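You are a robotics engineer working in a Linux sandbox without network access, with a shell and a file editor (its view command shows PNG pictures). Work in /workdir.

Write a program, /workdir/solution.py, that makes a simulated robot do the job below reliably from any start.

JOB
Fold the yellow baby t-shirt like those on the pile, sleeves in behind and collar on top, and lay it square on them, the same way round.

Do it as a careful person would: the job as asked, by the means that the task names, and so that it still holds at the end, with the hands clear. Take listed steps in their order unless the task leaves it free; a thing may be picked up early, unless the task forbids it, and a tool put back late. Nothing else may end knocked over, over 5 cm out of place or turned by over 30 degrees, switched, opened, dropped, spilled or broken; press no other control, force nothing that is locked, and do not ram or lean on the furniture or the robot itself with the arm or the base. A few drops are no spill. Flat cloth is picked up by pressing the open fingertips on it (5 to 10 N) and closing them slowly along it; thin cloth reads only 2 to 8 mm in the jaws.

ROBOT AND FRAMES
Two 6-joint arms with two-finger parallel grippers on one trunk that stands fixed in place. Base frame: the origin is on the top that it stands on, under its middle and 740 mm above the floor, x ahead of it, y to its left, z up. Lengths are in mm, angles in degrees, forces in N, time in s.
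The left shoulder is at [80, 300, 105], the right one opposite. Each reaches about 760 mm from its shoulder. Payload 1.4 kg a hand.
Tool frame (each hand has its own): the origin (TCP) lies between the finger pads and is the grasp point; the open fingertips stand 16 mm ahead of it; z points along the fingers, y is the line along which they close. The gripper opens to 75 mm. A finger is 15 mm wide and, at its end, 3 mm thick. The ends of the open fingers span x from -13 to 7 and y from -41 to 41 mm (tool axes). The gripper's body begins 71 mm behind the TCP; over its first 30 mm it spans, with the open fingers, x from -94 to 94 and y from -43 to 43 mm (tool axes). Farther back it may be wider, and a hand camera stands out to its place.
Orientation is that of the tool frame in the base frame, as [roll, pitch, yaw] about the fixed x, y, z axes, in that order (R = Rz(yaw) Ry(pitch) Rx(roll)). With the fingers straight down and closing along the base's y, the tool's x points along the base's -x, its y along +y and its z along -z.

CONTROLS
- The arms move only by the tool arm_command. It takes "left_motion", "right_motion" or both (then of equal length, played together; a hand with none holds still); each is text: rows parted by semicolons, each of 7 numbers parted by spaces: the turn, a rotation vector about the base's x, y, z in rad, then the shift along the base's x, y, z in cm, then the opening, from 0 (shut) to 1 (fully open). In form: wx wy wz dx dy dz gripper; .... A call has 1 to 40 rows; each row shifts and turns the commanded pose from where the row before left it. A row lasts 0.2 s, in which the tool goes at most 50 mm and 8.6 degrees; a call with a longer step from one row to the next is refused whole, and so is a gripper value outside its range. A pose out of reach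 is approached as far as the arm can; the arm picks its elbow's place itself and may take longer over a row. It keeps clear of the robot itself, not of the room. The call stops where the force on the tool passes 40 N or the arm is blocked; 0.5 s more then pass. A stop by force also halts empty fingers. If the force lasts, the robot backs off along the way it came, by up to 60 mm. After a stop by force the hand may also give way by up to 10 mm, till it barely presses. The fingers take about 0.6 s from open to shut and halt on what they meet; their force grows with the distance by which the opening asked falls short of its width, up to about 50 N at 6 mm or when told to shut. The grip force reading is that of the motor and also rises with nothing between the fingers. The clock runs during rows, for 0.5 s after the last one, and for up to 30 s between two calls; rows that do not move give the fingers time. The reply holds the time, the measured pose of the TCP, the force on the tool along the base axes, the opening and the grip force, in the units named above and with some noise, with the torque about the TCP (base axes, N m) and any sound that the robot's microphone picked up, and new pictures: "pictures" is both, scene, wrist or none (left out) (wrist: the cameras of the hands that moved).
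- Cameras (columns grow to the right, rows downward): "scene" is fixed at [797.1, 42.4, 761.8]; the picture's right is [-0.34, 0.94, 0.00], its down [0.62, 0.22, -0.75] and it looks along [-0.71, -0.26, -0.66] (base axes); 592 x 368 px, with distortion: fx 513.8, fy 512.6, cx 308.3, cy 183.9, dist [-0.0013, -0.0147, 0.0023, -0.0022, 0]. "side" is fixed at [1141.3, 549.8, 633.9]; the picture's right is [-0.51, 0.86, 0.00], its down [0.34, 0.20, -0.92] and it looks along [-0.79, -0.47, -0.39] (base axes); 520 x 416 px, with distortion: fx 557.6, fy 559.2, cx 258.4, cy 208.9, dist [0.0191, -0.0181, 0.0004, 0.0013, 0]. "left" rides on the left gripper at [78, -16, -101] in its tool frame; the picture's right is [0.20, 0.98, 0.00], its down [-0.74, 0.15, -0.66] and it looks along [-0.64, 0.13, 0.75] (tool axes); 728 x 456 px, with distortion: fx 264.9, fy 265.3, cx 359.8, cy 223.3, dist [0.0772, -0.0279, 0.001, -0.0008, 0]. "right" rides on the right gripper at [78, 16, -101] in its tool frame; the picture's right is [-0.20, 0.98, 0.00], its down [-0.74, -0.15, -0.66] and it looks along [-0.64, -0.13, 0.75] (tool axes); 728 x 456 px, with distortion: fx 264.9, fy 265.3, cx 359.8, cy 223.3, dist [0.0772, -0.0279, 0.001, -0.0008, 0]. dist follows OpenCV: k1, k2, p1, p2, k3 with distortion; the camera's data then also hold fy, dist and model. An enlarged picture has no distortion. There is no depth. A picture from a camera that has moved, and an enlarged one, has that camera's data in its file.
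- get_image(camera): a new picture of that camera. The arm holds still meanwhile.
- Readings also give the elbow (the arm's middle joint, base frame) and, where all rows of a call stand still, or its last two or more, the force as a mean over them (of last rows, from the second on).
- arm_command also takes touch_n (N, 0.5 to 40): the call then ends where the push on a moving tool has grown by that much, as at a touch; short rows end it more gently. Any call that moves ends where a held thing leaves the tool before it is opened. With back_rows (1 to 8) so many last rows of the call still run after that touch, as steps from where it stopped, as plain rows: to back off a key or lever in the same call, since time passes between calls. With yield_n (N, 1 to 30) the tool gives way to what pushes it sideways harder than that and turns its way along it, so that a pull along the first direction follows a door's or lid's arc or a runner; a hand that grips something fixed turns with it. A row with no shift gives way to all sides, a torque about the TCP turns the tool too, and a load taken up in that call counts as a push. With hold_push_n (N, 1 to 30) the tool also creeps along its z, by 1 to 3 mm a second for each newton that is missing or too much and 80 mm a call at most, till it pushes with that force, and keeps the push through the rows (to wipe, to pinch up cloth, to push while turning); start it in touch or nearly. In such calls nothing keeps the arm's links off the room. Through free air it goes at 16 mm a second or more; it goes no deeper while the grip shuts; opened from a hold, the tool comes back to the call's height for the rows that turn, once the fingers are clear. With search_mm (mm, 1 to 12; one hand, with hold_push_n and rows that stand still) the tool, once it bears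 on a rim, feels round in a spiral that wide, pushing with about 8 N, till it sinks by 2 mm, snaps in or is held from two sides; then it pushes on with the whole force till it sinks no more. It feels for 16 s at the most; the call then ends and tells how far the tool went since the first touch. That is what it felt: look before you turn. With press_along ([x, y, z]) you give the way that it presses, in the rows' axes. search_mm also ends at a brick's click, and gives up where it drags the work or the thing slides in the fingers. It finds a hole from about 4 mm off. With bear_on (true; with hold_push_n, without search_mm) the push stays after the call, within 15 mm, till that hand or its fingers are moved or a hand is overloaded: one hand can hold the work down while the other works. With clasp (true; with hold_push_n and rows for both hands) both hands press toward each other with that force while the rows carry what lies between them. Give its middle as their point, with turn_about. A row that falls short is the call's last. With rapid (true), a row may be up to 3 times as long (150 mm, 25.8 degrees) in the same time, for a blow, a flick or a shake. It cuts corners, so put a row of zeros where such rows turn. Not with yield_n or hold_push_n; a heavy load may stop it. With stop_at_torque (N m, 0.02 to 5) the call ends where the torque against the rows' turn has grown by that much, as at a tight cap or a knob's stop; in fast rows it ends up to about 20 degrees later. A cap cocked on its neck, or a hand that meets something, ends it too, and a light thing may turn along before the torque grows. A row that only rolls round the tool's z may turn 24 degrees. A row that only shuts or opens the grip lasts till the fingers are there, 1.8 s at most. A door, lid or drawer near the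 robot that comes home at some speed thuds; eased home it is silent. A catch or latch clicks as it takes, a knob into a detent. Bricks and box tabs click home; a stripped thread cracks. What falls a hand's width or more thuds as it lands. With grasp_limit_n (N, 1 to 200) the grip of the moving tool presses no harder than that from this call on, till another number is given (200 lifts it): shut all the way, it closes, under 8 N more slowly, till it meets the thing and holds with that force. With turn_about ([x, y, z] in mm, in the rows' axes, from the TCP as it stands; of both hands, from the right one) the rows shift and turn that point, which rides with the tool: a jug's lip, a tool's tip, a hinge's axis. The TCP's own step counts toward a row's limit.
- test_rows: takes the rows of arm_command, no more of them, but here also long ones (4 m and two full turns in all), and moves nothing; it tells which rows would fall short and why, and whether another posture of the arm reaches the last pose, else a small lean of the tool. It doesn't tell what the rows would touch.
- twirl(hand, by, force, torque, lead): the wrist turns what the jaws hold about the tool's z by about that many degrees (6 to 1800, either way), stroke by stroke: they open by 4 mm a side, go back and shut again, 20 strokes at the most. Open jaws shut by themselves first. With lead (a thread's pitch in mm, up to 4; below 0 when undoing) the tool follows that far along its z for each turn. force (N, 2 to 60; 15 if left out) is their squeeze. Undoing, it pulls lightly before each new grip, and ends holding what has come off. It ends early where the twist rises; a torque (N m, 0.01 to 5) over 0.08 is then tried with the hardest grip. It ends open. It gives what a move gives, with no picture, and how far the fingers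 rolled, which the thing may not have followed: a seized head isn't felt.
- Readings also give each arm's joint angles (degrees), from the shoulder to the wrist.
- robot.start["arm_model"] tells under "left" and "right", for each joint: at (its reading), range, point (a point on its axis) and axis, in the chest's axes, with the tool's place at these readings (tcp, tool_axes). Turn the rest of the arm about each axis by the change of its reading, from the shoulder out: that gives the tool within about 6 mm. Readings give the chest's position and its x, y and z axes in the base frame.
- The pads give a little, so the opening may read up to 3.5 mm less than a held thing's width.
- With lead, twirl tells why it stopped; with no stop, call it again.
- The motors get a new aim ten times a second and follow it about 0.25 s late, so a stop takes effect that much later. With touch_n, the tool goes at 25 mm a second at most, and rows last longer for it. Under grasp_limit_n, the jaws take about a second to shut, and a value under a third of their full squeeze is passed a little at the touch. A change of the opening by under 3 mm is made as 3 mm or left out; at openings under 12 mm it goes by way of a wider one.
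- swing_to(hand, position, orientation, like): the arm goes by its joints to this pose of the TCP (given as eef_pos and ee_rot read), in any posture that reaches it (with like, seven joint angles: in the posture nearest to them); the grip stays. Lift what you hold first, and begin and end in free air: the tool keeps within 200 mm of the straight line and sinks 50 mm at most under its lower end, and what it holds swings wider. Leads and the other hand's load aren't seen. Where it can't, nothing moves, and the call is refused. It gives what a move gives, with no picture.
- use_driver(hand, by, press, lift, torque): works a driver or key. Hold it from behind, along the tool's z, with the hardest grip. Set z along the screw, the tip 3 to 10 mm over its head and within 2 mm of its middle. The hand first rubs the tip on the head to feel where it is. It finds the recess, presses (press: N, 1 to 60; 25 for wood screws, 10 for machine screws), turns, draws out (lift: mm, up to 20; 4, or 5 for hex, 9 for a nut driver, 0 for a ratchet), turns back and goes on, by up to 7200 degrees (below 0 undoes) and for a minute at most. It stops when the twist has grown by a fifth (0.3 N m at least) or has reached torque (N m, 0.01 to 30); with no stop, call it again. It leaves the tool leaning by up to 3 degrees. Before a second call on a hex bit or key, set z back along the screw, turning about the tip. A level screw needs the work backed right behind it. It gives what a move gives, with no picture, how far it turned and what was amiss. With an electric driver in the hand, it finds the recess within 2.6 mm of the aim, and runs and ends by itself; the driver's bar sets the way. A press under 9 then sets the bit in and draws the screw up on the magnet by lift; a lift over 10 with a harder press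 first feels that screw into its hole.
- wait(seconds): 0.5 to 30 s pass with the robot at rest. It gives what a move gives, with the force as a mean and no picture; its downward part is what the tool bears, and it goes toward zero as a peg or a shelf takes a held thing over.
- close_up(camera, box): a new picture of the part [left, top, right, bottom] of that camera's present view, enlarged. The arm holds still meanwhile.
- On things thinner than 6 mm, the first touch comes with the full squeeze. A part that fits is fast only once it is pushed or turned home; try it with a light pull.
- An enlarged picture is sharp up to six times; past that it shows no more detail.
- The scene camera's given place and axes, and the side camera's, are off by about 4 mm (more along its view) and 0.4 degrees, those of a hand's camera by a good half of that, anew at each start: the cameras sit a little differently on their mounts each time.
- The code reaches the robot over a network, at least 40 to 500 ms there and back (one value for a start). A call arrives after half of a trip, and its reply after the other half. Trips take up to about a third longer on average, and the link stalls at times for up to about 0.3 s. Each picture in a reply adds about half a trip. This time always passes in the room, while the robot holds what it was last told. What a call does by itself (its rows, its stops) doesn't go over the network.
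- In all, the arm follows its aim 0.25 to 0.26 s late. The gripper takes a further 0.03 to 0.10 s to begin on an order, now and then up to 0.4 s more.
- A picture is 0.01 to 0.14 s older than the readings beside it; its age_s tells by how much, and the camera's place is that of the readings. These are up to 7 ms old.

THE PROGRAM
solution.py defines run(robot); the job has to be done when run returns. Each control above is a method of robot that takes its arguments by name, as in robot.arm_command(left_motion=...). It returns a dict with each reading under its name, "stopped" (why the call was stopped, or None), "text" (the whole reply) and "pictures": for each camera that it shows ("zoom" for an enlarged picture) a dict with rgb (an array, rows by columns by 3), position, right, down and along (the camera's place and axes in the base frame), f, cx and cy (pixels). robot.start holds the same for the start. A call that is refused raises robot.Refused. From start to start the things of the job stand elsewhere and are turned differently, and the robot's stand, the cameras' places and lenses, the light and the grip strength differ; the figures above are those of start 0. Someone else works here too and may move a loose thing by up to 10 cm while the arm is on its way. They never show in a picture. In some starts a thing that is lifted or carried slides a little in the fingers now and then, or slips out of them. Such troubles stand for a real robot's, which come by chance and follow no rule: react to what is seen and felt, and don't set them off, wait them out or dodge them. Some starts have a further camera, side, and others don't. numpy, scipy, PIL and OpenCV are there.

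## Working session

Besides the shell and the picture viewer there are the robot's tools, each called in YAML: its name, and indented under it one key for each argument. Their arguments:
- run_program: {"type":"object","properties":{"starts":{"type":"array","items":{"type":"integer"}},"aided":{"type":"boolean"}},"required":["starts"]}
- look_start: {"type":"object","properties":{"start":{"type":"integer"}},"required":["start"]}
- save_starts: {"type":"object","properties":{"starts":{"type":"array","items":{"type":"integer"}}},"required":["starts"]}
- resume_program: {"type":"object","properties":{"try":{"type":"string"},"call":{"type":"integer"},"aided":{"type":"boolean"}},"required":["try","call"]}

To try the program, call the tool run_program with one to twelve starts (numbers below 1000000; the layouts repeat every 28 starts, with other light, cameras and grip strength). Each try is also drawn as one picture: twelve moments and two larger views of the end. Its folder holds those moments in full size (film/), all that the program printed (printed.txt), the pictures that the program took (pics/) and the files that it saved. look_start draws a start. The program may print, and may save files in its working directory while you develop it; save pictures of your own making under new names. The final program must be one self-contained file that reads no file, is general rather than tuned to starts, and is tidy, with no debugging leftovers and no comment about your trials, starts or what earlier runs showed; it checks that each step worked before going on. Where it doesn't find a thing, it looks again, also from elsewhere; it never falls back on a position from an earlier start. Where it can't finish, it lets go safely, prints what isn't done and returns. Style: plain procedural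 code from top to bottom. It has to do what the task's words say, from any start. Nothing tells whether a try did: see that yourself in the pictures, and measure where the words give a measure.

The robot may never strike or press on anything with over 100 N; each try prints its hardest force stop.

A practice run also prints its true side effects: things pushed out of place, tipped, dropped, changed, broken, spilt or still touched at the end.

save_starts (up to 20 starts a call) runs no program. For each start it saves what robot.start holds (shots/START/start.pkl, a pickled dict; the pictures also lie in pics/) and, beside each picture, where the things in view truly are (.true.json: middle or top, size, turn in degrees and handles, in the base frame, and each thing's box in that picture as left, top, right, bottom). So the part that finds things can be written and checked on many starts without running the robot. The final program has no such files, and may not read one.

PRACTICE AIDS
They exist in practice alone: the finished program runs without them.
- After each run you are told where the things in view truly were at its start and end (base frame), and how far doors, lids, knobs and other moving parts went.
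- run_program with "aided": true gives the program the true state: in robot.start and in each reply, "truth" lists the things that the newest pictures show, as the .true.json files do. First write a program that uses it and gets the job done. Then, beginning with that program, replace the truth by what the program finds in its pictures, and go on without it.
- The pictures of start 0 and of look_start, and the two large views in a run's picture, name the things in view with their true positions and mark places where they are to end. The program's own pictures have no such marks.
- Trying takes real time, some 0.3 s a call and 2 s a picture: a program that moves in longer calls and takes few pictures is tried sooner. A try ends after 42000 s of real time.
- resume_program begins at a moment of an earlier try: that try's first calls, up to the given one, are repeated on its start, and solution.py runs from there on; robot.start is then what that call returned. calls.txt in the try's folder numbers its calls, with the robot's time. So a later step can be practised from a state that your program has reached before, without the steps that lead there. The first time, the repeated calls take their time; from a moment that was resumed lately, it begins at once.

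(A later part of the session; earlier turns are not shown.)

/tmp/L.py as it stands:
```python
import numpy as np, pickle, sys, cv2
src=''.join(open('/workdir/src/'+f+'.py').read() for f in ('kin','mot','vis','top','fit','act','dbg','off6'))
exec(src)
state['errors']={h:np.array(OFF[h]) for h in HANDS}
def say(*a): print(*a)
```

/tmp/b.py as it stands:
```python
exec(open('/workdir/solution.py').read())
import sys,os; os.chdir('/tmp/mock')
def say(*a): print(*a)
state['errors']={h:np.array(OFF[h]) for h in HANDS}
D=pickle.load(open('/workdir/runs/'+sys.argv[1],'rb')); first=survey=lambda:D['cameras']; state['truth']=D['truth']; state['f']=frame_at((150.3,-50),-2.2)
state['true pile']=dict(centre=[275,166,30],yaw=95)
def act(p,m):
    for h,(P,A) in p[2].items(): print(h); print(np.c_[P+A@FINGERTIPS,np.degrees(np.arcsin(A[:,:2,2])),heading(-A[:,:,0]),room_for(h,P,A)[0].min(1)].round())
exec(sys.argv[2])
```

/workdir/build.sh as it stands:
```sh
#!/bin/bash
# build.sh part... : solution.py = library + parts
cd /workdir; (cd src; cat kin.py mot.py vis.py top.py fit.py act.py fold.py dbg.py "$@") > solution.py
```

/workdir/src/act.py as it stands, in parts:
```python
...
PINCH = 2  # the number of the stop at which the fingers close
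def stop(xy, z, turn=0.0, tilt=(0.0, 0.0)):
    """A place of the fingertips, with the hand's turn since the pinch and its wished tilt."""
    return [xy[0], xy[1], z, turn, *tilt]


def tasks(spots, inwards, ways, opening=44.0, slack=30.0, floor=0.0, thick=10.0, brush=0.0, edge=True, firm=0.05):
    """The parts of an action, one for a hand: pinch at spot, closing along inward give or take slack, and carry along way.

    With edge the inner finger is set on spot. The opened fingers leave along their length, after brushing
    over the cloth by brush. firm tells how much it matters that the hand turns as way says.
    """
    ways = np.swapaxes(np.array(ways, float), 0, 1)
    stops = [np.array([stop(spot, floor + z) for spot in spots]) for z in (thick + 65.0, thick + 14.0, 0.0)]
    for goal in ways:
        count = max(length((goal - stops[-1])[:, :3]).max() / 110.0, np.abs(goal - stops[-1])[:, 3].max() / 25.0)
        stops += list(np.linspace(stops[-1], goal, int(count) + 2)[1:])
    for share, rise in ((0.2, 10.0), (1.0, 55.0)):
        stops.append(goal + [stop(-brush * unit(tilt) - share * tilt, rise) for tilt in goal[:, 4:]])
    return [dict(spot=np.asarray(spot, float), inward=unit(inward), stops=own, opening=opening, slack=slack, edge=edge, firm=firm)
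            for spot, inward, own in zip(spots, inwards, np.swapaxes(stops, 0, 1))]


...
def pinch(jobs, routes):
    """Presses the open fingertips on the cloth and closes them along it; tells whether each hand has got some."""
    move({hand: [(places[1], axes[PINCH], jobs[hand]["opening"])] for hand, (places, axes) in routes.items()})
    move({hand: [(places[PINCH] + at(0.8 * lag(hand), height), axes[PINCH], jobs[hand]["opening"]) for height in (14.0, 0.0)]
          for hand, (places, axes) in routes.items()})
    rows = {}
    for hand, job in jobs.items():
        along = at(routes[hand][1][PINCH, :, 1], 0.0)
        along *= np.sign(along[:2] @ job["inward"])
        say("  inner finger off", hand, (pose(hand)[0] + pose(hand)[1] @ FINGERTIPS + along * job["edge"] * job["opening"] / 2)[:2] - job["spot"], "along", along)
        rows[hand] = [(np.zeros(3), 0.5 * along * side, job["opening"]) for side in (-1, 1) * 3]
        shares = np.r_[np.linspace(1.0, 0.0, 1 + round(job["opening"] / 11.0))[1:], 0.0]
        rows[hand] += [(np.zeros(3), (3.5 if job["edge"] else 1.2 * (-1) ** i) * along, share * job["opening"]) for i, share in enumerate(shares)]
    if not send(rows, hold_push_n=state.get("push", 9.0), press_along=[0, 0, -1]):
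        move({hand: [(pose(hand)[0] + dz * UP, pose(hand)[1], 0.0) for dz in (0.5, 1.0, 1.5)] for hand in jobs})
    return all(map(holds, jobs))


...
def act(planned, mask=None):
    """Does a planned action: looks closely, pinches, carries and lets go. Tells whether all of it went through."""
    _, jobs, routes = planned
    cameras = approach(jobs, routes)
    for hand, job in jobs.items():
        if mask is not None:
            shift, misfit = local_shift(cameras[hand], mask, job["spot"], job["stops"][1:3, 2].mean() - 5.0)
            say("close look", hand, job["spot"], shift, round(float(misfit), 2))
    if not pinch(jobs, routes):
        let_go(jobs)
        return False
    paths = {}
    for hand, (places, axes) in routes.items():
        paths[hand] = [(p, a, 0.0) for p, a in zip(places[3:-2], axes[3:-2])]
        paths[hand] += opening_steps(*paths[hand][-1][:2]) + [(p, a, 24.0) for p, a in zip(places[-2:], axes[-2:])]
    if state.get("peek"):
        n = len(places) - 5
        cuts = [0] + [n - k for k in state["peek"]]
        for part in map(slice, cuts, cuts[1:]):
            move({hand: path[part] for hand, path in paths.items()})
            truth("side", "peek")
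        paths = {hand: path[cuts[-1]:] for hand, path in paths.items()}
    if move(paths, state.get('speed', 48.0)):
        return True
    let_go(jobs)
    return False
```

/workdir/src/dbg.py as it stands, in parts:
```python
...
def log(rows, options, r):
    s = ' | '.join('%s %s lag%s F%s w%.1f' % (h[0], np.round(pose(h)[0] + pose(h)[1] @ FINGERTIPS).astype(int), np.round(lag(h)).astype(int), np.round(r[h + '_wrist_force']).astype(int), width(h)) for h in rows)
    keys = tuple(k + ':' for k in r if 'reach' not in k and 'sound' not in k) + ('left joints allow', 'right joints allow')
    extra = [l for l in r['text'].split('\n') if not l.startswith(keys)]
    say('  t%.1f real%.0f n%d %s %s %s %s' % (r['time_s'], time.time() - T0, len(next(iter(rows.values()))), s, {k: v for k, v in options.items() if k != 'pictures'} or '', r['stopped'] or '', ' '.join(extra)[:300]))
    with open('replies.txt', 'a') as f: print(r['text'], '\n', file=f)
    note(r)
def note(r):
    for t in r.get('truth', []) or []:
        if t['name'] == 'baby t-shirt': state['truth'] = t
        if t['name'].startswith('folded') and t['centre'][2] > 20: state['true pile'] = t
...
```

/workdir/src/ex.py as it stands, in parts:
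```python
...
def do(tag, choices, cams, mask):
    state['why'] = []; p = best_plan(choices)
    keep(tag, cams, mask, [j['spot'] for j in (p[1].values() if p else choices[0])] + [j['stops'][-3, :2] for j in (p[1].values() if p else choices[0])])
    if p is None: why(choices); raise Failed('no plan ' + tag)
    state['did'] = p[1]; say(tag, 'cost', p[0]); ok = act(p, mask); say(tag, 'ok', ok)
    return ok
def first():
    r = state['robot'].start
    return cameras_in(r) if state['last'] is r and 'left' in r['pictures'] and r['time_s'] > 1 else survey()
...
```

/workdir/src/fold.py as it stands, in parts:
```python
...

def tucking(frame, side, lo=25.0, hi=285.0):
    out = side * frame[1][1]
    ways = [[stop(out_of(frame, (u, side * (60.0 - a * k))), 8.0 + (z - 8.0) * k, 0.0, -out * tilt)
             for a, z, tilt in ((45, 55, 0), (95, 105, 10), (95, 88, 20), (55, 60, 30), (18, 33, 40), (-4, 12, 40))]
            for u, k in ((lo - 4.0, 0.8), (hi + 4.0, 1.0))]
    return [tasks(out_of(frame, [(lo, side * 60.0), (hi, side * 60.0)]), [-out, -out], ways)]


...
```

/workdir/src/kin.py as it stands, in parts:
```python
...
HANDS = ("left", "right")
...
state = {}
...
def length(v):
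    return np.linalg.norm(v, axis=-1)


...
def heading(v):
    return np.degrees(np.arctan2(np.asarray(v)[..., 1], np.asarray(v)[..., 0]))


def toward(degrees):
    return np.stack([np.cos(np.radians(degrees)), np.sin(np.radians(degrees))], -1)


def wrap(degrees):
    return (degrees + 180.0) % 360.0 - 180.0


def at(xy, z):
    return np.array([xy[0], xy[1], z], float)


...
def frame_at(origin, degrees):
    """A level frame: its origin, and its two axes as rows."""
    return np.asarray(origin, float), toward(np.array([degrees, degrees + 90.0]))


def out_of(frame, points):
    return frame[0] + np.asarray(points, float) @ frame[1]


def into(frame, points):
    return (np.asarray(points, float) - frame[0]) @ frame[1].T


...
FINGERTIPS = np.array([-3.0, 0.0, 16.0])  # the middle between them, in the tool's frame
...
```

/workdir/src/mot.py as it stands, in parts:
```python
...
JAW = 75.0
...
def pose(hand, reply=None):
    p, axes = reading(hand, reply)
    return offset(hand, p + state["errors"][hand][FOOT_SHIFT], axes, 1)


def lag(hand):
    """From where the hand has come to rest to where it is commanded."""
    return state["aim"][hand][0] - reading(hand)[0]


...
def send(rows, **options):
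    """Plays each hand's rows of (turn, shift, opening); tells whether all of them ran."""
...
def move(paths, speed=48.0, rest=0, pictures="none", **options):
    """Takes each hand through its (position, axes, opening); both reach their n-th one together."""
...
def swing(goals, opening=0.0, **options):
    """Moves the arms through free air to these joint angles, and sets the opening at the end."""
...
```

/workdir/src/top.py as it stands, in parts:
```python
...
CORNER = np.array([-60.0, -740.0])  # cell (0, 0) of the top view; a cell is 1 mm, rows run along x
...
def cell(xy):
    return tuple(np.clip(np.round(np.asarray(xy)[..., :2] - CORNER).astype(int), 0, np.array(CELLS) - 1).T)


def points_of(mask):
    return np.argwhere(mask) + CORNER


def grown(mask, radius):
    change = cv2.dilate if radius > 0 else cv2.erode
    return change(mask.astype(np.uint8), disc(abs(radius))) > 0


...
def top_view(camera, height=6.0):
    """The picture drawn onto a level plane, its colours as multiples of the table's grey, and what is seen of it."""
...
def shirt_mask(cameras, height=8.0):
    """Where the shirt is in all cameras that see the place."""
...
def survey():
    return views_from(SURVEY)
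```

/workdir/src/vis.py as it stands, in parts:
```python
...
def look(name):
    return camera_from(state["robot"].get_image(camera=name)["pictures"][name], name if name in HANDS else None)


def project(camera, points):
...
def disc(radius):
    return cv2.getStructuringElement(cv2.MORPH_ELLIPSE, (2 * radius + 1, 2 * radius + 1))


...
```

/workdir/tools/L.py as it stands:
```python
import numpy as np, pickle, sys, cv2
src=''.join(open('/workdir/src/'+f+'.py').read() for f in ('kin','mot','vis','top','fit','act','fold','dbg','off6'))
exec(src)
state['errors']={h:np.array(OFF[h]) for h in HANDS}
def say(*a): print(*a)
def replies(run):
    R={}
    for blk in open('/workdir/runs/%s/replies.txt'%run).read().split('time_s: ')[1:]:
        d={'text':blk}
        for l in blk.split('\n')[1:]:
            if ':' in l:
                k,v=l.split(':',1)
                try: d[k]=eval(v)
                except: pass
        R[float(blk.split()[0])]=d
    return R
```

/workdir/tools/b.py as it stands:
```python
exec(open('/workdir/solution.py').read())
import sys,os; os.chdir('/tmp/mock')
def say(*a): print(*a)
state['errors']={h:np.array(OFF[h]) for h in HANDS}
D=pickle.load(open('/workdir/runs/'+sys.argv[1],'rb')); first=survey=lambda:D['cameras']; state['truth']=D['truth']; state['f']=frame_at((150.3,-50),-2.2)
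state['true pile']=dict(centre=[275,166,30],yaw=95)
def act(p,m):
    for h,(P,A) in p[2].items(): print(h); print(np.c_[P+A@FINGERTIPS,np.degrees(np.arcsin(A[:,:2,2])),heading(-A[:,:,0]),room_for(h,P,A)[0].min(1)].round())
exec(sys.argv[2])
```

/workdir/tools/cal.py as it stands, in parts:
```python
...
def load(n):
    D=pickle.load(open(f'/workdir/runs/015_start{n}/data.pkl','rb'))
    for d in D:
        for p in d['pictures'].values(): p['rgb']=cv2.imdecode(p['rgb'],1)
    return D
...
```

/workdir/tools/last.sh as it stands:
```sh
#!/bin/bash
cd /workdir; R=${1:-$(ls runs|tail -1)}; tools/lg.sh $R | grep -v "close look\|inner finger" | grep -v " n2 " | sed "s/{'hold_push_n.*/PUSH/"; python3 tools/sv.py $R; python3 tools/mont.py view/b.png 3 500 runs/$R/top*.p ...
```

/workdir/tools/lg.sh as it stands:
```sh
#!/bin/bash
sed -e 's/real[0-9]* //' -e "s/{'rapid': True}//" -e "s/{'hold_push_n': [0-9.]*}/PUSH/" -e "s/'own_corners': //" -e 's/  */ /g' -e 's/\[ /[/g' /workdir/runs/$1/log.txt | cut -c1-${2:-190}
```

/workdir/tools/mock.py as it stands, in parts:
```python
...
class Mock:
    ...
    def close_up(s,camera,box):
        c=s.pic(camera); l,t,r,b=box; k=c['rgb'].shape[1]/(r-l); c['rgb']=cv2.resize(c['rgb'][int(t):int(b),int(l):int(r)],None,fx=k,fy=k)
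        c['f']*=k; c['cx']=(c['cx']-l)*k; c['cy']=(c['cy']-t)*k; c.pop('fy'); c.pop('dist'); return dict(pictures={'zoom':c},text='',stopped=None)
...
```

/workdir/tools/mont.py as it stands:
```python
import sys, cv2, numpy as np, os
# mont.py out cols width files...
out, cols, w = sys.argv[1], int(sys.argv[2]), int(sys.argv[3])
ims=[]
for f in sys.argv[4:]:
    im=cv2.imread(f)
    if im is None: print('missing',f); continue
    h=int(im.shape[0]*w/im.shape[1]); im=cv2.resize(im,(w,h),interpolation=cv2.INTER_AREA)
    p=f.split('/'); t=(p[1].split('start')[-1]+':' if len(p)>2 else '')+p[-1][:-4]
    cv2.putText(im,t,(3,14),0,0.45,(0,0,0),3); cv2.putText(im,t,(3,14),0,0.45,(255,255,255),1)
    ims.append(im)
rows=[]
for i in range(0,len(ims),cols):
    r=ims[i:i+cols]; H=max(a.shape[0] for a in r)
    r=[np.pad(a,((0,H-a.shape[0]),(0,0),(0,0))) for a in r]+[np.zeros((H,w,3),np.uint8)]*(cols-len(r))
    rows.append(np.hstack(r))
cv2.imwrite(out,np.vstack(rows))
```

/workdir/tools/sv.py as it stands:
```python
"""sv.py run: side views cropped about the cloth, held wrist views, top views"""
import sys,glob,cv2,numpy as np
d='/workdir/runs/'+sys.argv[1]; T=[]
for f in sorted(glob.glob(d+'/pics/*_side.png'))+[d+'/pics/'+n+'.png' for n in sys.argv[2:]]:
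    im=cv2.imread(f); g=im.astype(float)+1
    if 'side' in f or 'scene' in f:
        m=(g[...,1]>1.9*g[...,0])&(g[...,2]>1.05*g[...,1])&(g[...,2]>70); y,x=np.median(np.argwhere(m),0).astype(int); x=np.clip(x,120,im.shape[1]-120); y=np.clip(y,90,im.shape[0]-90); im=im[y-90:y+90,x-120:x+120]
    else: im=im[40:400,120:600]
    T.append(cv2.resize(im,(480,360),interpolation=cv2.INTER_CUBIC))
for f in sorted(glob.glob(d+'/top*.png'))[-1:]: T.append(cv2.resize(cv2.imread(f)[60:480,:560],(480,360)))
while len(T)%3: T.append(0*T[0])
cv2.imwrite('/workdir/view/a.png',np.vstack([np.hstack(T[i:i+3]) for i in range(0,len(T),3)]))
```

View /workdir/view/a.png

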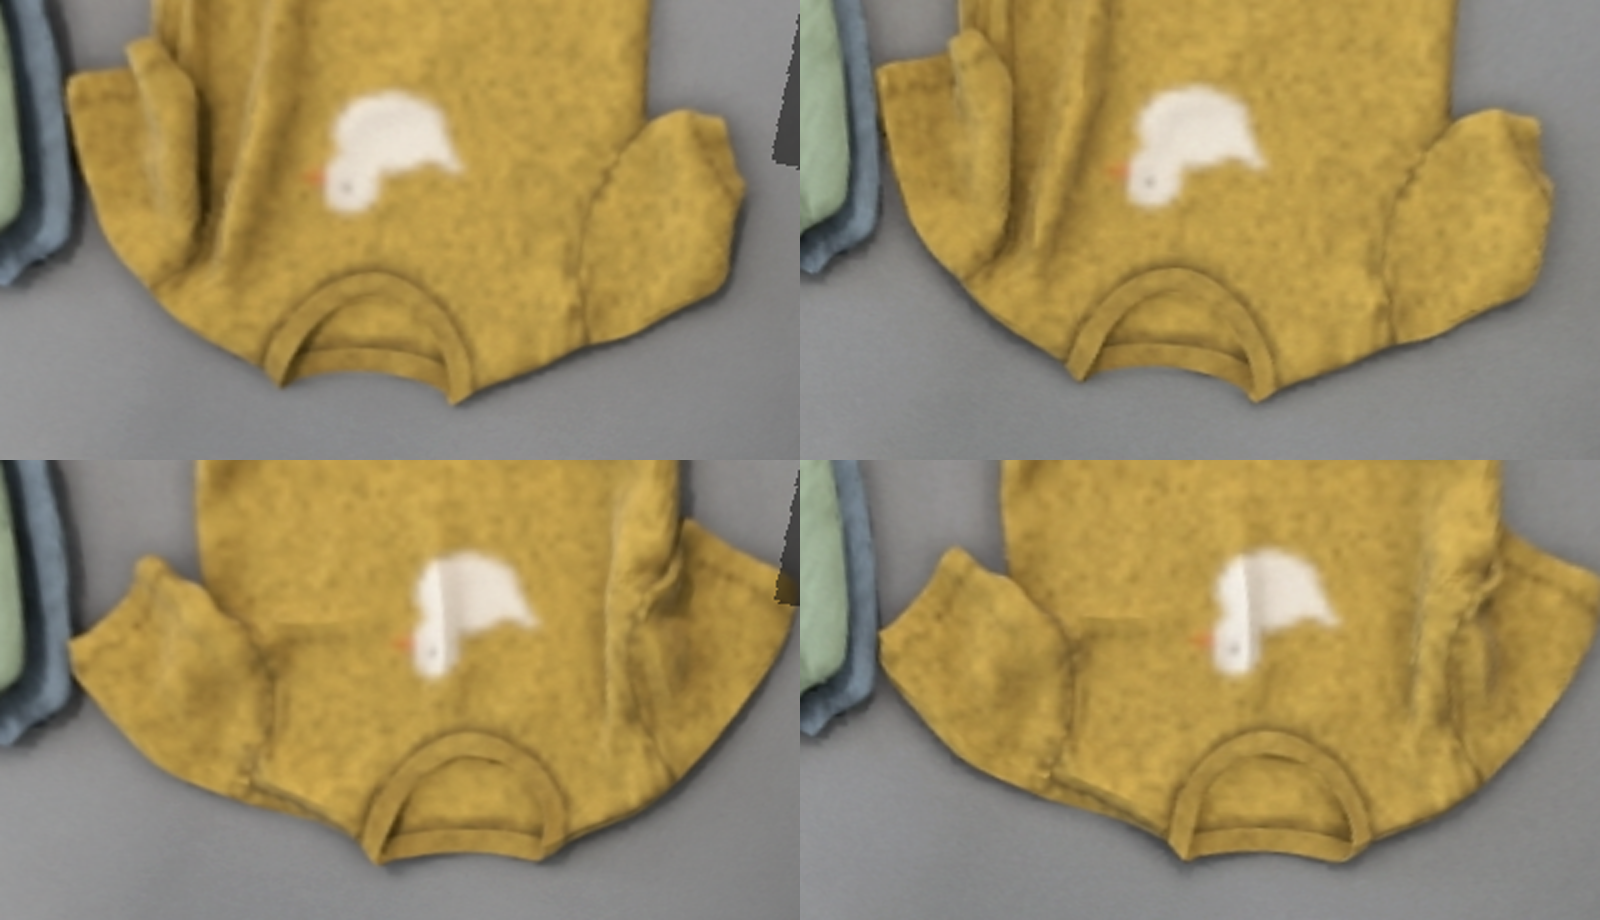

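```bash
cd /workdir; cat >> src/fit.py <<'E'


def arc(radius, facing, span):
    """A filter that averages over an arc about its middle."""
    kernel = np.zeros((121, 121), np.float32)
    np.add.at(kernel, tuple(np.round(60 + radius * toward(facing + np.linspace(-span, span, 200))).astype(int).T), 1 / 200)
    return kernel


def collar_in(cameras, mask, height, facings):
    """The frame in the middle of a front neckline within the mask, pointing away from the chest, and how clear it is."""
    (x0, y0), (x1, y1) = cell(points_of(mask).min(0) - 20.0), cell(points_of(mask).max(0) + 20.0)
    found = []
    for camera in cameras:
        rgb, seen = top_view(camera, height)
        light = cv2.GaussianBlur(np.log(rgb[x0:x1, y0:y1, :2].sum(2)), (0, 0), 1.0)
        lines = np.clip(cv2.morphologyEx(light, cv2.MORPH_BLACKHAT, disc(5)) / 0.12, 0.0, 1.0) * (grown(mask, -2) & seen)[x0:x1, y0:y1]
        thick = cv2.GaussianBlur(cv2.dilate(lines, disc(1)), (0, 0), 1.0)
        for facing in facings:
            seam = arc(50.5, facing + 180.0, 80.0) + 0.4 * arc(38.5, facing + 180.0, 80.0) - arc(60.0, facing + 180.0, 80.0)
            score = cv2.filter2D(thick, -1, seam, borderType=cv2.BORDER_CONSTANT)
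            found.append((frame_at(CORNER + (x0, y0) + np.unravel_index(score.argmax(), score.shape), facing), score.max()))
    return max(found, key=lambda collar: collar[1])
E
cat > /tmp/g.py <<'E'
exec(open('/workdir/tools/L.py').read())
import glob
T=[]
for f in sorted(glob.glob('runs/03[6-9]*/top*.pkl')+glob.glob('runs/041*/top0[123]*.pkl')+glob.glob('runs/020*/top0[12]*.pkl')):
    D=pickle.load(open(f,'rb')); c=D['cameras']; m=shirt_mask(c); t=time.time(); F,s=collar_in(c,m,6,range(0,360,15)); print(f[5:],round(s,2),F[0],heading(F[1][0]).round(),D['truth']['neck'],round(time.time()-t,1))
E
python3 /tmp/g.py
```

```text
020_start6/top01_turn.pkl 0.98 [ 248. -152.] 0.0 [252.0, -151.0, 6.0] 0.2
020_start6/top02_hem.pkl 0.66 [ 239. -126.] 45.0 [271.0, -164.0, 2.0] 0.2
036_start6/top01_tuck.pkl 0.49 [ 389. -263.] -45.0 [472.0, -108.0, 2.0] 0.2
036_start6/top02_tuck.pkl 0.51 [ 390. -254.] -45.0 [479.0, -101.0, 2.0] 0.2
036_start6/top03_end.pkl 0.56 [411. -89.] 75.0 [468.0, -102.0, 24.0] 0.2
037_start6/top01_flip.pkl 0.49 [ 389. -263.] -45.0 [472.0, -108.0, 2.0] 0.2
037_start6/top02_hem.pkl 1.09 [143. -95.] 180.0 [137.0, -94.0, 3.0] 0.2
037_start6/top03_end.pkl 1.06 [254.  27.] 90.0 [259.0, 30.0, 2.0] 0.2
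038_start6/top01_sh.pkl 1.05 [254.  26.] 90.0 [259.0, 30.0, 2.0] 0.2
038_start6/top02_end.pkl 0.89 [270.  -5.] 105.0 [274.0, -4.0, 2.0] 0.2
039_start6/top01_sh.pkl 0.87 [270.  -5.] 105.0 [274.0, -4.0, 2.0] 0.3
039_start6/top02_end.pkl 1.09 [142. -46.] 165.0 [147.0, -46.0, 2.0] 0.3
041_start6/top01_tuck.pkl 1.09 [143. -47.] 165.0 [147.0, -46.0, 2.0] 0.2
041_start6/top02_tuck.pkl 1.09 [142. -49.] 180.0 [143.0, -48.0, 2.0] 0.2
041_start6/top03_z.pkl 0.71 [147. -37.] 150.0 [145.0, -34.0, 2.0] 0.2
```

```bash
cd /workdir; python3 - <<'E'
s=open('src/fold.py').read()
a=s.index('def tucking(')
s=s[:a]+'''def reach_of(mask, frame, axis, place):
    """The least and the greatest coordinate of the mask along one axis of the frame, at this place on the other."""
    points = into(frame, points_of(mask))
    off = np.abs(points[:, 1 - axis] - place)
    return np.percentile(points[off < off.min() + 5.0, axis], [0.3, 99.7])


def edge_at(mask, frame, u, side):
    return (side * reach_of(mask, frame, 1, u)).max()


def tucking(mask, frame, side):
    """frame: origin in the collar."""
    out = side * frame[1][1]
    hem, shoulder = reach_of(mask, frame, 0, side * 84.0) + [30.0, -24.0]
    ways = [[stop(out_of(frame, (u, side * (v - a * k))), 8.0 + (z - 8.0) * k, 0.0, -out * tilt)
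             for a, z, tilt in ((45, 55, 0), (95, 105, 10), (95, 88, 20), (55, 60, 30), (18, 33, 40), (-4, 12, 40))]
            for u, v, k in ((hem - 4.0, 50.0, 0.7), (shoulder + 4.0, 62.0, 1.0))]
    spots = out_of(frame, [(hem, side * (edge_at(mask, frame, hem, side) - 68.0)), (shoulder, side * 62.0)])
    return [tasks(spots, [-out, -out], ways, [JAW, 44.0], 20.0)]


def stacking(mask, frame, pile, u=-40.0, a0=30.0):
    """pile: origin in the pile's middle, first axis toward its collar."""
    ways, turn = [], wrap(heading(pile[1][0]) - heading(frame[1][0]))
    for side in (1.0, -1.0):
        top = out_of(pile, (a0, 0.0))
        way = [stop(xy + side * 61.0 * toward(heading(frame[1][1]) + share * turn), z, share * turn) for xy, z, share in (
            (out_of(frame, (u - 45.0, 0.0)), 55.0, 0.0), (out_of(frame, (u - 200.0, 0.0)), 240.0, 0.0), (out_of(frame, (u - 200.0, 0.0)), 335.0, 0.3), (top, 345.0, 1.0))]
        ways.append(way + [stop(out_of(pile, (a, side * 61.0)), z, turn, -tilt * pile[1][0]) for a, z, tilt in ((a0, 320, 0), (-40, 275, 0), (-95, 185, 0), (-55, 145, 0), (10, 100, 0), (50, 64, 10))])
    spots = out_of(frame, [(u, side * (edge_at(mask, frame, u, side) - 24.0)) for side in (1.0, -1.0)])
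    return [tasks(spots, [-frame[1][1], frame[1][1]], ways, 50.0, 30.0, thick=25.0)]
'''
open('src/fold.py','w').write(s)
s=open('src/act.py').read()
s=s.replace('''stops=own, opening=opening, slack=slack, edge=edge, firm=firm)
            for spot, inward, own in zip(spots, inwards, np.swapaxes(stops, 0, 1))]''','''stops=own, opening=wide, slack=slack, edge=edge, firm=firm)
            for spot, inward, own, wide in zip(spots, inwards, np.swapaxes(stops, 0, 1), np.broadcast_to(opening, len(spots)))]''')
a=s.index('    move({hand: [(places[1], axes[PINCH]'); b=s.index('    if not send(rows, hold_push_n')
s=s[:a]+'''    if not (move({hand: [(places[1], axes[PINCH], jobs[hand]["opening"])] for hand, (places, axes) in routes.items()})
            and move({hand: [(places[PINCH] + at(0.8 * lag(hand), height), axes[PINCH], jobs[hand]["opening"]) for height in (14.0, 0.0)]
                      for hand, (places, axes) in routes.items()})):
        return False
    rows, count = {}, round(max(job["opening"] for job in jobs.values()) / 12.0)
    for hand, job in jobs.items():
        along = at(routes[hand][1][PINCH, :, 1], 0.0)
        along *= np.sign(along[:2] @ job["inward"])
        say("  inner finger off", hand, (pose(hand)[0] + pose(hand)[1] @ FINGERTIPS + along * job["edge"] * job["opening"] / 2)[:2] - job["spot"], "along", along)
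        rows[hand] = [(np.zeros(3), 0.5 * along * side, job["opening"]) for side in (-1, 1) * 2]
        rows[hand] += [(np.zeros(3), (0.45 * job["opening"] / count if job["edge"] and i < count else 1.2 * (-1) ** i) * along,
                        max(0.0, 1.0 - (i + 1) / count) * job["opening"]) for i in range(count + 1)]
'''+s[b:]
open('src/act.py','w').write(s)
E
cat > src/e20.py <<'E'

def fitf(cams, mask, done):
    f, s = collar_in(cams, mask, 6 if done == 0 else 12, (165, 180, 195)); f = frame_at(f[0], state['hd']); lo, hi = reach_of(mask, f, 1, -280)
    state['hd'] = heading(f[0] - out_of(f, (-280, hi - 83 if done == 1 else (lo + hi) / 2))); f = frame_at(f[0], state['hd'])
    say('frame', f[0], round(state['hd'], 1), round(s, 2), 'edges', [[int(edge_at(mask, f, u, s)) for u in (-295, -220, -150, -80, -30)] for s in (1, -1)], 'ends', *[reach_of(mask, f, 0, v) for v in (60, 0, -60)])
    return f
def tuck(side, cams):
    mask = shirt_mask(cams); f = fitf(cams, mask, side < 0)
    return do('tuck', tucking(mask, f, side), cams, mask)
def z(cams):
    mask = shirt_mask(cams); f = fitf(cams, mask, 2); state['peek'] = (6, 3)
    return do('z', stacking(mask, f, frame_at((291, 194), 182)), cams, mask)
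def steps():
    state['hd'] = 178
    tuck(1, first()) or tuck(1, survey())
    tuck(-1, survey()) or tuck(-1, survey())
    z(survey()) or z(survey())
E
./build.sh off6.py ex.py e20.py; sed -i 's/^exec(sys.argv\[2\])/    return True\nexec(sys.argv[2])/' tools/b.py; python3 tools/b.py 039_start6/top02_end.pkl 'steps()' | cut -c1-200 | grep -v "^ *\[\|KEPT"
```

```text
frame [142. -46.] 175.9 1.09 edges [[122, 123, 126, 173, 132], [125, 117, 127, 140, 99]] ends [-334.2   -1.3] [-329.   -6.] [-328.    -7.5]
tuck cost 30.561430480963406
right
left
tuck ok True
frame [143. -48.] 168.0 1.09 edges [[82, 93, 147, 158, 94], [168, 152, 139, 163, 127]] ends [-345.5   -9.7] [-335.9   -4.9] [-323.6    2.9]
tuck cost 13.720414494783995
right
left
tuck ok True
frame [143. -48.] 176.3 1.09 edges [[123, 123, 125, 172, 134], [124, 118, 127, 141, 101]] ends [-332.6   -0.7] [-327.9   -4.9] [-327.5   -5.4]
z cost 18.948589770086034
right
left
z ok True
```

resume_program:
  try: "039_start6"
  call: 79
  aided: true

```text
start 6: the program ran to its end; ended at 298 s after 23 calls; force stops 0; side effects: none; picture: runs/042_start6/film.png
truly, at the start (base frame, mm): baby t-shirt middle [324.0, -192.0, 28.0], its own corners (two of the hem, then the upper outer ends) [[347.0, -171.0, 1.0], [314.0, -150.0, 1.0], [268.0, -218.0, 1.0], [384.0, -113.0, 24.0]], the middle of its top edge [387.0, -243.0, 8.0], 25% lying open; folded baby t-shirt middle [275.0, 166.0, 30.0], turned 95.0 degrees; folded baby t-shirt middle [279.0, 164.0, 10.0], turned 92.0 degrees
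truly, at the end (base frame, mm): baby t-shirt middle [326.0, 207.0, 42.0], its own corners (two of the hem, then the upper outer ends) [[302.0, 146.0, 42.0], [380.0, 309.0, 2.0], [315.0, 266.0, 41.0], [319.0, 155.0, 50.0]], the middle of its top edge [203.0, 181.0, 42.0], 42% lying open; folded baby t-shirt middle [291.0, 194.0, 30.0], turned 92.0 degrees
real 244
```

```bash
cd /workdir; tools/last.sh
```

```text
frame [143. -47.] 176.0 1.09 edges [[122, 122, 125, 172, 133], [125, 118, 127, 140, 100]] ends [-333. -1.] [-328. -5.2] [-327. -6.1]
KEPT 1 tuck area 85768 {'top_z': 32.0, [[469, -187, 6], [479, 54, 7], [285, 100, 13], [208, -209, 1]], 'lies_open': 0.91, 'neck': [147, -46, 2]}
tuck cost 31.059420145834228
 t235.8 n17 l [176 -129 84] lag[3 -3 -4] F[1 -2 1] w74.7 | r [447 -158 86] lag[1 1 -2] F[0 1 2] w74.6 
 t241.2 n11 r [452 -127 -5] lag[-7 4 -5] F[-4 -4 9] w4.5 | l [176 -125 1] lag[-3 12 -5] F[2 -5 10] w3.0 PUSH
 t244.7 n14 r [451 -164 71] lag[-8 3 1] F[1 1 -2] w24.3 | l [169 -155 70] lag[-2 0 0] F[-1 4 -1] w24.2 
tuck ok True
 t247.2 n9 l [342 14 434] lag[2 -2 1] F[0 0 -2] w0.0 | r [351 -159 387] lag[-4 3 4] F[-1 0 -3] w0.0 
frame [137. -53.] 173.5 1.13 edges [[85, 72, 65, 71, 78], [128, 125, 133, 150, 103]] ends [-327.6 -6.2] [-324.3 -1.7] [-320.7 -3.9]
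KEPT 2 tuck area 65862 {'top_z': 30.0, [[449, -161, 2], [475, 39, 8], [275, 99, 13], [212, -79, 1]], 'lies_open': 0.72, 'neck': [138, -52, 2]}
tuck cost 13.050639580735774
 t253.9 n22 l [182 29 75] lag[4 -3 1] F[0 -3 0] w75.0 | r [441 15 80] lag[-2 -4 -2] F[2 2 2] w74.7 
 t259.5 n11 r [438 -16 -4] lag[-3 -8 -5] F[-4 -1 6] w4.2 | l [194 9 -3] lag[-5 -10 -5] F[-1 5 11] w3.7 PUSH
 t263.2 n15 r [443 12 72] lag[-3 -5 0] F[-3 -4 -1] w24.0 | l [191 44 72] lag[-3 3 -3] F[-1 -1 -2] w23.7 
tuck ok True
 t267.9 n20 l [346 13 436] lag[-1 -2 0] F[1 0 2] w0.0 | r [348 -155 387] lag[-2 -1 4] F[-1 0 0] w0.0 
frame [134. -41.] 172.5 1.13 edges [[93, 81, 71, 76, 79], [92, 87, 89, 89, 83]] ends [-329.1 -2.9] [-324.6 -1.7] [-313.3 1.7]
KEPT 3 z area 55064 {'top_z': 27.0, [[447, -162, 2], [461, 0, 2], [238, -22, 1], [213, -74, 1]], 'lies_open': 0.6, 'neck': [135, -41, 2]}
z cost 19.880595537589272
 t277.4 n22 l [183 43 92] lag[1 -2 0] F[0 0 1] w49.6 | r [158 -123 94] lag[1 -1 -2] F[1 1 1] w50.4 
 t282.9 n9 r [175 -103 -3] lag[-6 4 -5] F[-3 -3 10] w6.1 | l [182 17 -2] lag[3 -5 -5] F[0 4 11] w3.5 PUSH
 t286.9 n16 r [262 132 344] lag[1 0 3] F[0 2 2] w3.8 | l [259 255 354] lag[0 -1 -1] F[0 -1 0] w3.5 
TRUTH peek {'centre': [266, 215, 271], 'top_z': 392.0, [[285, 173, 84], [233, 308, 138], [257, 255, 292], [234, 158, 254]], 'lies_open': 0.16, 'neck': [216, 188, 336]}
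 t289.3 n6 r [388 133 189] lag[1 3 -2] F[-1 -2 -1] w3.8 | l [377 256 192] lag[7 3 -2] F[-1 0 1] w3.5 
TRUTH peek {'centre': [390, 208, 119], 'top_z': 227.0, [[303, 143, 45], [379, 302, 2], [380, 259, 124], [361, 148, 99]], 'lies_open': 0.21, 'neck': [339, 185, 185]}
 t292.2 n10 r [235 142 122] lag[-2 -10 0] F[-1 0 0] w23.8 | l [234 252 121] lag[-5 1 0] F[0 0 0] w24.5 
z ok True
 t297.3 n21 l [343 14 430] lag[1 -2 4] F[2 0 2] w0.0 | r [351 -155 389] lag[-4 -1 1] F[2 0 1] w0.0 
KEPT 4 end area 38618 {'top_z': 80.0, [[302, 146, 42], [380, 309, 2], [315, 266, 41], [319, 155, 50]], 'lies_open': 0.42, 'neck': [203, 181, 42]}
TRUTH {'centre': [326, 207, 42], 'top_z': 80.0, [[302, 146, 42], [380, 309, 2], [315, 266, 41], [319, 155, 50]], 'lies_open': 0.42, 'neck': [203, 181, 42]}
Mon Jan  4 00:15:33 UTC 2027
100 292.2 s arm_command
101 297.3 s arm_command
102 297.8 s get_image
```

View /workdir/view/b.png

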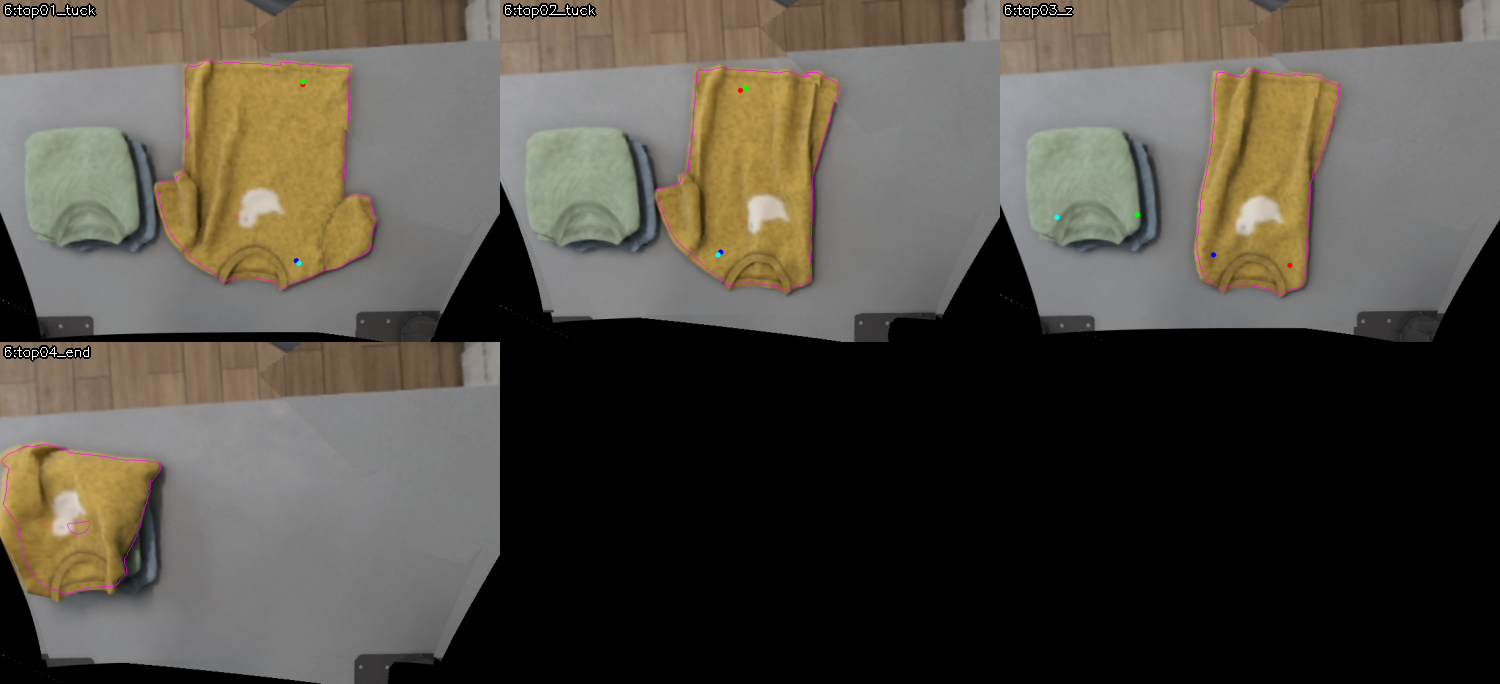

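View /workdir/view/a.png

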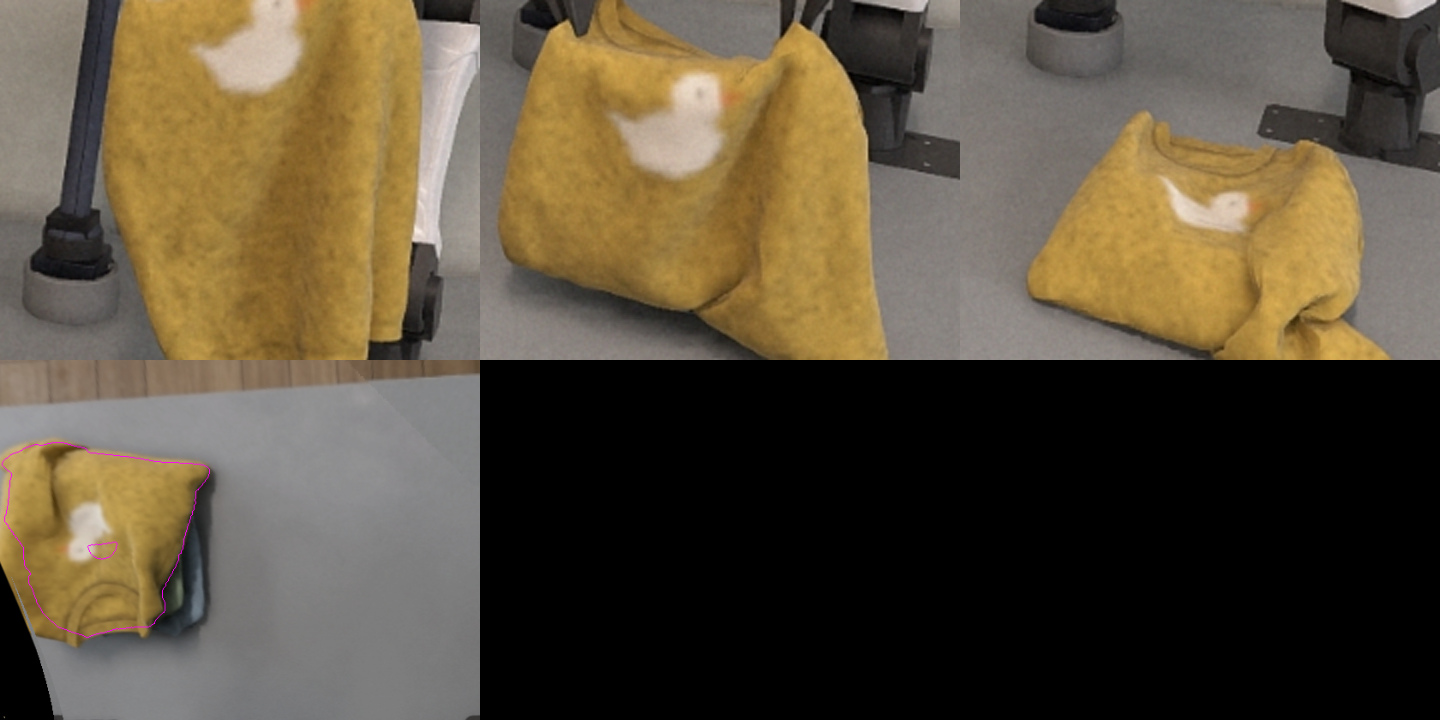

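```bash
cd /workdir
cat >> src/dbg.py <<'E'
def zoom(point, size, cam='side'):
    c = state.get('cam' + cam) or state.setdefault('cam' + cam, look(cam)); u, v = project(c, point); r = size / 2 * c['lens'][0, 0] / length(point - c['position']); h, w = c['rgb'].shape[:2]
    u, v = np.clip(u, r * 1.25, w - r * 1.25), np.clip(v, r, h - r)
    return state['robot'].close_up(camera=cam, box=[int(u - r * 1.25), int(v - r), int(u + r * 1.25), int(v + r)])
def peek():
    P = np.array([pose(h)[0] for h in HANDS]); p = P[P[:, 0].argmax()] if np.ptp(P[:, 0]) > 150 else P.mean(0)
    note(zoom(at(p, p[2] / 2), max(190.0, p[2] + 40))); t = state['truth']
    say('TRUTH', {k: (np.round(v).astype(int).tolist() if isinstance(v, list) else v) for k, v in t.items() if k in ('own_corners', 'neck')})
E
sed -i 's/            truth("side", "peek")/            peek()/' src/act.py
python3 - <<'E'
s=open('src/fold.py').read()
s=s.replace("((hem - 4.0, 50.0, 0.7), (shoulder + 4.0, 62.0, 1.0))","((hem - 4.0, 47.0, 0.75), (shoulder + 4.0, 55.0, 1.0))").replace("hem, side) - 68.0)), (shoulder, side * 62.0)","hem, side) - 75.0)), (shoulder, side * 55.0)").replace("[JAW, 44.0]","40.0")
s=s.replace("u=-40.0, a0=30.0","u=-52.0, a0=35.0").replace("side * 61.0","side * 52.0").replace("u, side) - 24.0","u, side) - 26.0").replace("ways, 50.0, 30.0, thick=25.0","ways, 48.0, 25.0, thick=25.0")
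s=s.replace("335.0, 0.3), (top, 345.0, 1.0)","325.0, 0.3), (top, 335.0, 1.0)").replace("((a0, 320, 0), (-40, 275, 0), (-95, 185, 0), (-55, 145, 0), (10, 100, 0), (50, 64, 10))","((a0, 312, 0), (-40, 265, 0), (-85, 178, 0), (-50, 138, 0), (5, 98, 0), (36, 62, 10))")
open('src/fold.py','w').write(s)
s=open('tools/sv.py').read()
s=s.replace("glob.glob(d+'/pics/*_side.png')","glob.glob(d+'/pics/*_zoom.png')+sorted(glob.glob(d+'/pics/*_side.png'))[-1:]").replace("    else: im=im[40","    elif 'zoom' not in f: im=im[40")
open('tools/sv.py','w').write(s)
E
sed -i "s/hi - 83 if/hi - 70 if/; s/f = fitf(cams, mask, side < 0)/f = fitf(cams, mask, side < 0); state['peek'] = (4, 0)/" src/e20.py
./build.sh off6.py ex.py e20.py;  python3 tools/b.py 039_start6/top02_end.pkl 'steps()' | cut -c1-200 | grep "cost\|rror"; python3 tools/b.py 042_start6/top03_z.pkl 'state["hd"]=175;z(first())' | grep "cost\|rror"
```

```text
tuck cost 29.9527609842079
tuck cost 12.490160998488188
z cost 17.730603383803118
z cost 19.98707897880884
```

resume_program:
  try: "039_start6"
  call: 79
  aided: true

```text
start 6: the program ran to its end; ended at 305 s after 32 calls; force stops 0; side effects: none; picture: runs/043_start6/film.png
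truly, at the start (base frame, mm): baby t-shirt middle [324.0, -192.0, 28.0], its own corners (two of the hem, then the upper outer ends) [[347.0, -171.0, 1.0], [314.0, -150.0, 1.0], [268.0, -218.0, 1.0], [384.0, -113.0, 24.0]], the middle of its top edge [387.0, -243.0, 8.0], 25% lying open; folded baby t-shirt middle [275.0, 166.0, 30.0], turned 95.0 degrees; folded baby t-shirt middle [279.0, 164.0, 10.0], turned 92.0 degrees
truly, at the end (base frame, mm): baby t-shirt middle [329.0, 205.0, 45.0], its own corners (two of the hem, then the upper outer ends) [[310.0, 113.0, 22.0], [308.0, 316.0, 2.0], [330.0, 275.0, 45.0], [321.0, 139.0, 46.0]], the middle of its top edge [213.0, 196.0, 42.0], 39% lying open
real 330
```

```bash
cd /workdir; tools/last.sh | grep -v "^ t.* n[12][0-9] .*w[0-9][0-9]\|w0.0 $"
```

```text
frame [143. -47.] 176.0 1.09 edges [[122, 122, 125, 172, 133], [125, 118, 127, 140, 100]] ends [-333. -1.] [-328. -5.2] [-327. -6.1]
KEPT 1 tuck area 85768 {'top_z': 32.0, [[469, -187, 6], [479, 54, 7], [285, 100, 13], [208, -209, 1]], 'lies_open': 0.91, 'neck': [147, -46, 2]}
tuck cost 30.27919235130057
 t242.6 n8 l [450 -126 3] lag[-7 7 -5] F[-1 -4 10] w3.0 | r [177 -113 -4] lag[-2 10 -5] F[0 0 6] w3.4 PUSH
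 t244.1 n4 l [453 -45 78] lag[-3 1 9] F[0 -1 -2] w3.0 | r [180 -10 107] lag[-3 1 -1] F[1 -2 -2] w3.4 
TRUTH {[[466, -55, 26], [473, 50, 8], [281, 101, 13], [207, -52, 9]], 'neck': [144, 9, 62]}
 t246.5 n5 l [442 -110 8] lag[3 -8 10] F[3 -4 2] w3.0 | r [172 -115 20] lag[-2 6 -4] F[1 1 2] w3.4 
TRUTH {[[473, -77, 2], [473, 52, 8], [272, 100, 13], [212, -54, 1]], 'neck': [140, -57, 9]}
 t248.6 n5 l [443 -159 67] lag[-1 1 6] F[-3 6 -1] w24.2 | r [173 -148 74] lag[-5 0 -3] F[-1 0 -2] w24.3 
tuck ok True
frame [142. -59.] -180.0 1.13 edges [[67, 72, 74, 79, 78], [110, 109, 124, 142, 98]] ends [-338. -2.] [-326.2 -2. ] [-325.3 -3. ]
KEPT 2 tuck area 63709 {'top_z': 31.0, [[473, -76, 2], [473, 53, 8], [272, 100, 13], [212, -54, 1]], 'lies_open': 0.69, 'neck': [142, -59, 2]}
tuck cost 12.06792061779188
 t265.5 n8 r [443 -10 -4] lag[-1 -7 -5] F[0 5 10] w3.2 | l [190 1 -3] lag[-3 -9 -5] F[-1 2 12] w3.4 PUSH
 t267.0 n4 r [440 -79 79] lag[0 -4 5] F[0 0 -2] w3.2 | l [181 -93 104] lag[0 -6 2] F[1 0 0] w3.4 
TRUTH {[[476, -77, 2], [467, -70, 55], [209, -32, 19], [215, -54, 1]], 'neck': [142, -100, 42]}
 t269.2 n6 r [431 -13 10] lag[9 5 7] F[2 5 -1] w3.0 | l [179 14 8] lag[2 -13 5] F[0 -2 0] w3.4 
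TRUTH {[[468, -76, 2], [469, -31, 2], [210, -17, 7], [216, -52, 1]], 'neck': [139, -48, 5]}
 t271.3 n5 r [439 33 71] lag[1 -2 2] F[0 2 1] w24.2 | l [184 40 70] lag[-2 0 -1] F[-1 0 -1] w24.3 
tuck ok True
frame [136. -53.] 179.3 1.15 edges [[63, 72, 73, 75, 76], [63, 65, 68, 77, 75]] ends [-337.8 -5.8] [-329.3 -5. ] [-330.3 -4.3]
KEPT 3 z area 46969 {'top_z': 29.0, [[468, -76, 2], [469, -33, 2], [210, -17, 7], [216, -52, 1]], 'lies_open': 0.51, 'neck': [140, -48, 2]}
z cost 18.545194197198832
 t290.1 n9 r [195 -106 -4] lag[-3 4 -5] F[-1 -3 12] w5.0 | l [186 2 -1] lag[5 -7 -5] F[0 5 12] w5.4 PUSH
 t294.1 n16 r [251 142 336] lag[6 -1 2] F[0 -4 -4] w5.0 | l [256 250 343] lag[-2 -5 0] F[-1 1 0] w3.5 
TRUTH {[[259, 130, 83], [234, 283, 114], [248, 258, 258], [225, 136, 245]], 'neck': [208, 199, 322]}
 t296.2 n6 r [374 138 182] lag[4 7 -1] F[0 0 1] w5.0 | l [365 250 182] lag[9 -1 1] F[0 0 1] w3.5 
TRUTH {[[310, 113, 22], [317, 315, 2], [368, 267, 94], [354, 139, 93]], 'neck': [329, 195, 168]}
 t299.1 n9 r [244 150 120] lag[3 -9 -1] F[1 2 -2] w23.8 | l [249 244 117] lag[-5 0 3] F[1 0 -1] w24.5 
z ok True
KEPT 4 end area 36148 {'top_z': 87.0, [[310, 113, 22], [308, 316, 2], [330, 275, 45], [321, 139, 46]], 'lies_open': 0.39, 'neck': [213, 196, 42]}
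TRUTH {'centre': [329, 205, 45], 'top_z': 87.0, [[310, 113, 22], [308, 316, 2], [330, 275, 45], [321, 139, 46]], 'lies_open': 0.39, 'neck': [213, 196, 42]}
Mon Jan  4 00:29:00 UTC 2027
109 299.1 s arm_command
110 304.0 s arm_command
111 304.5 s get_image
```

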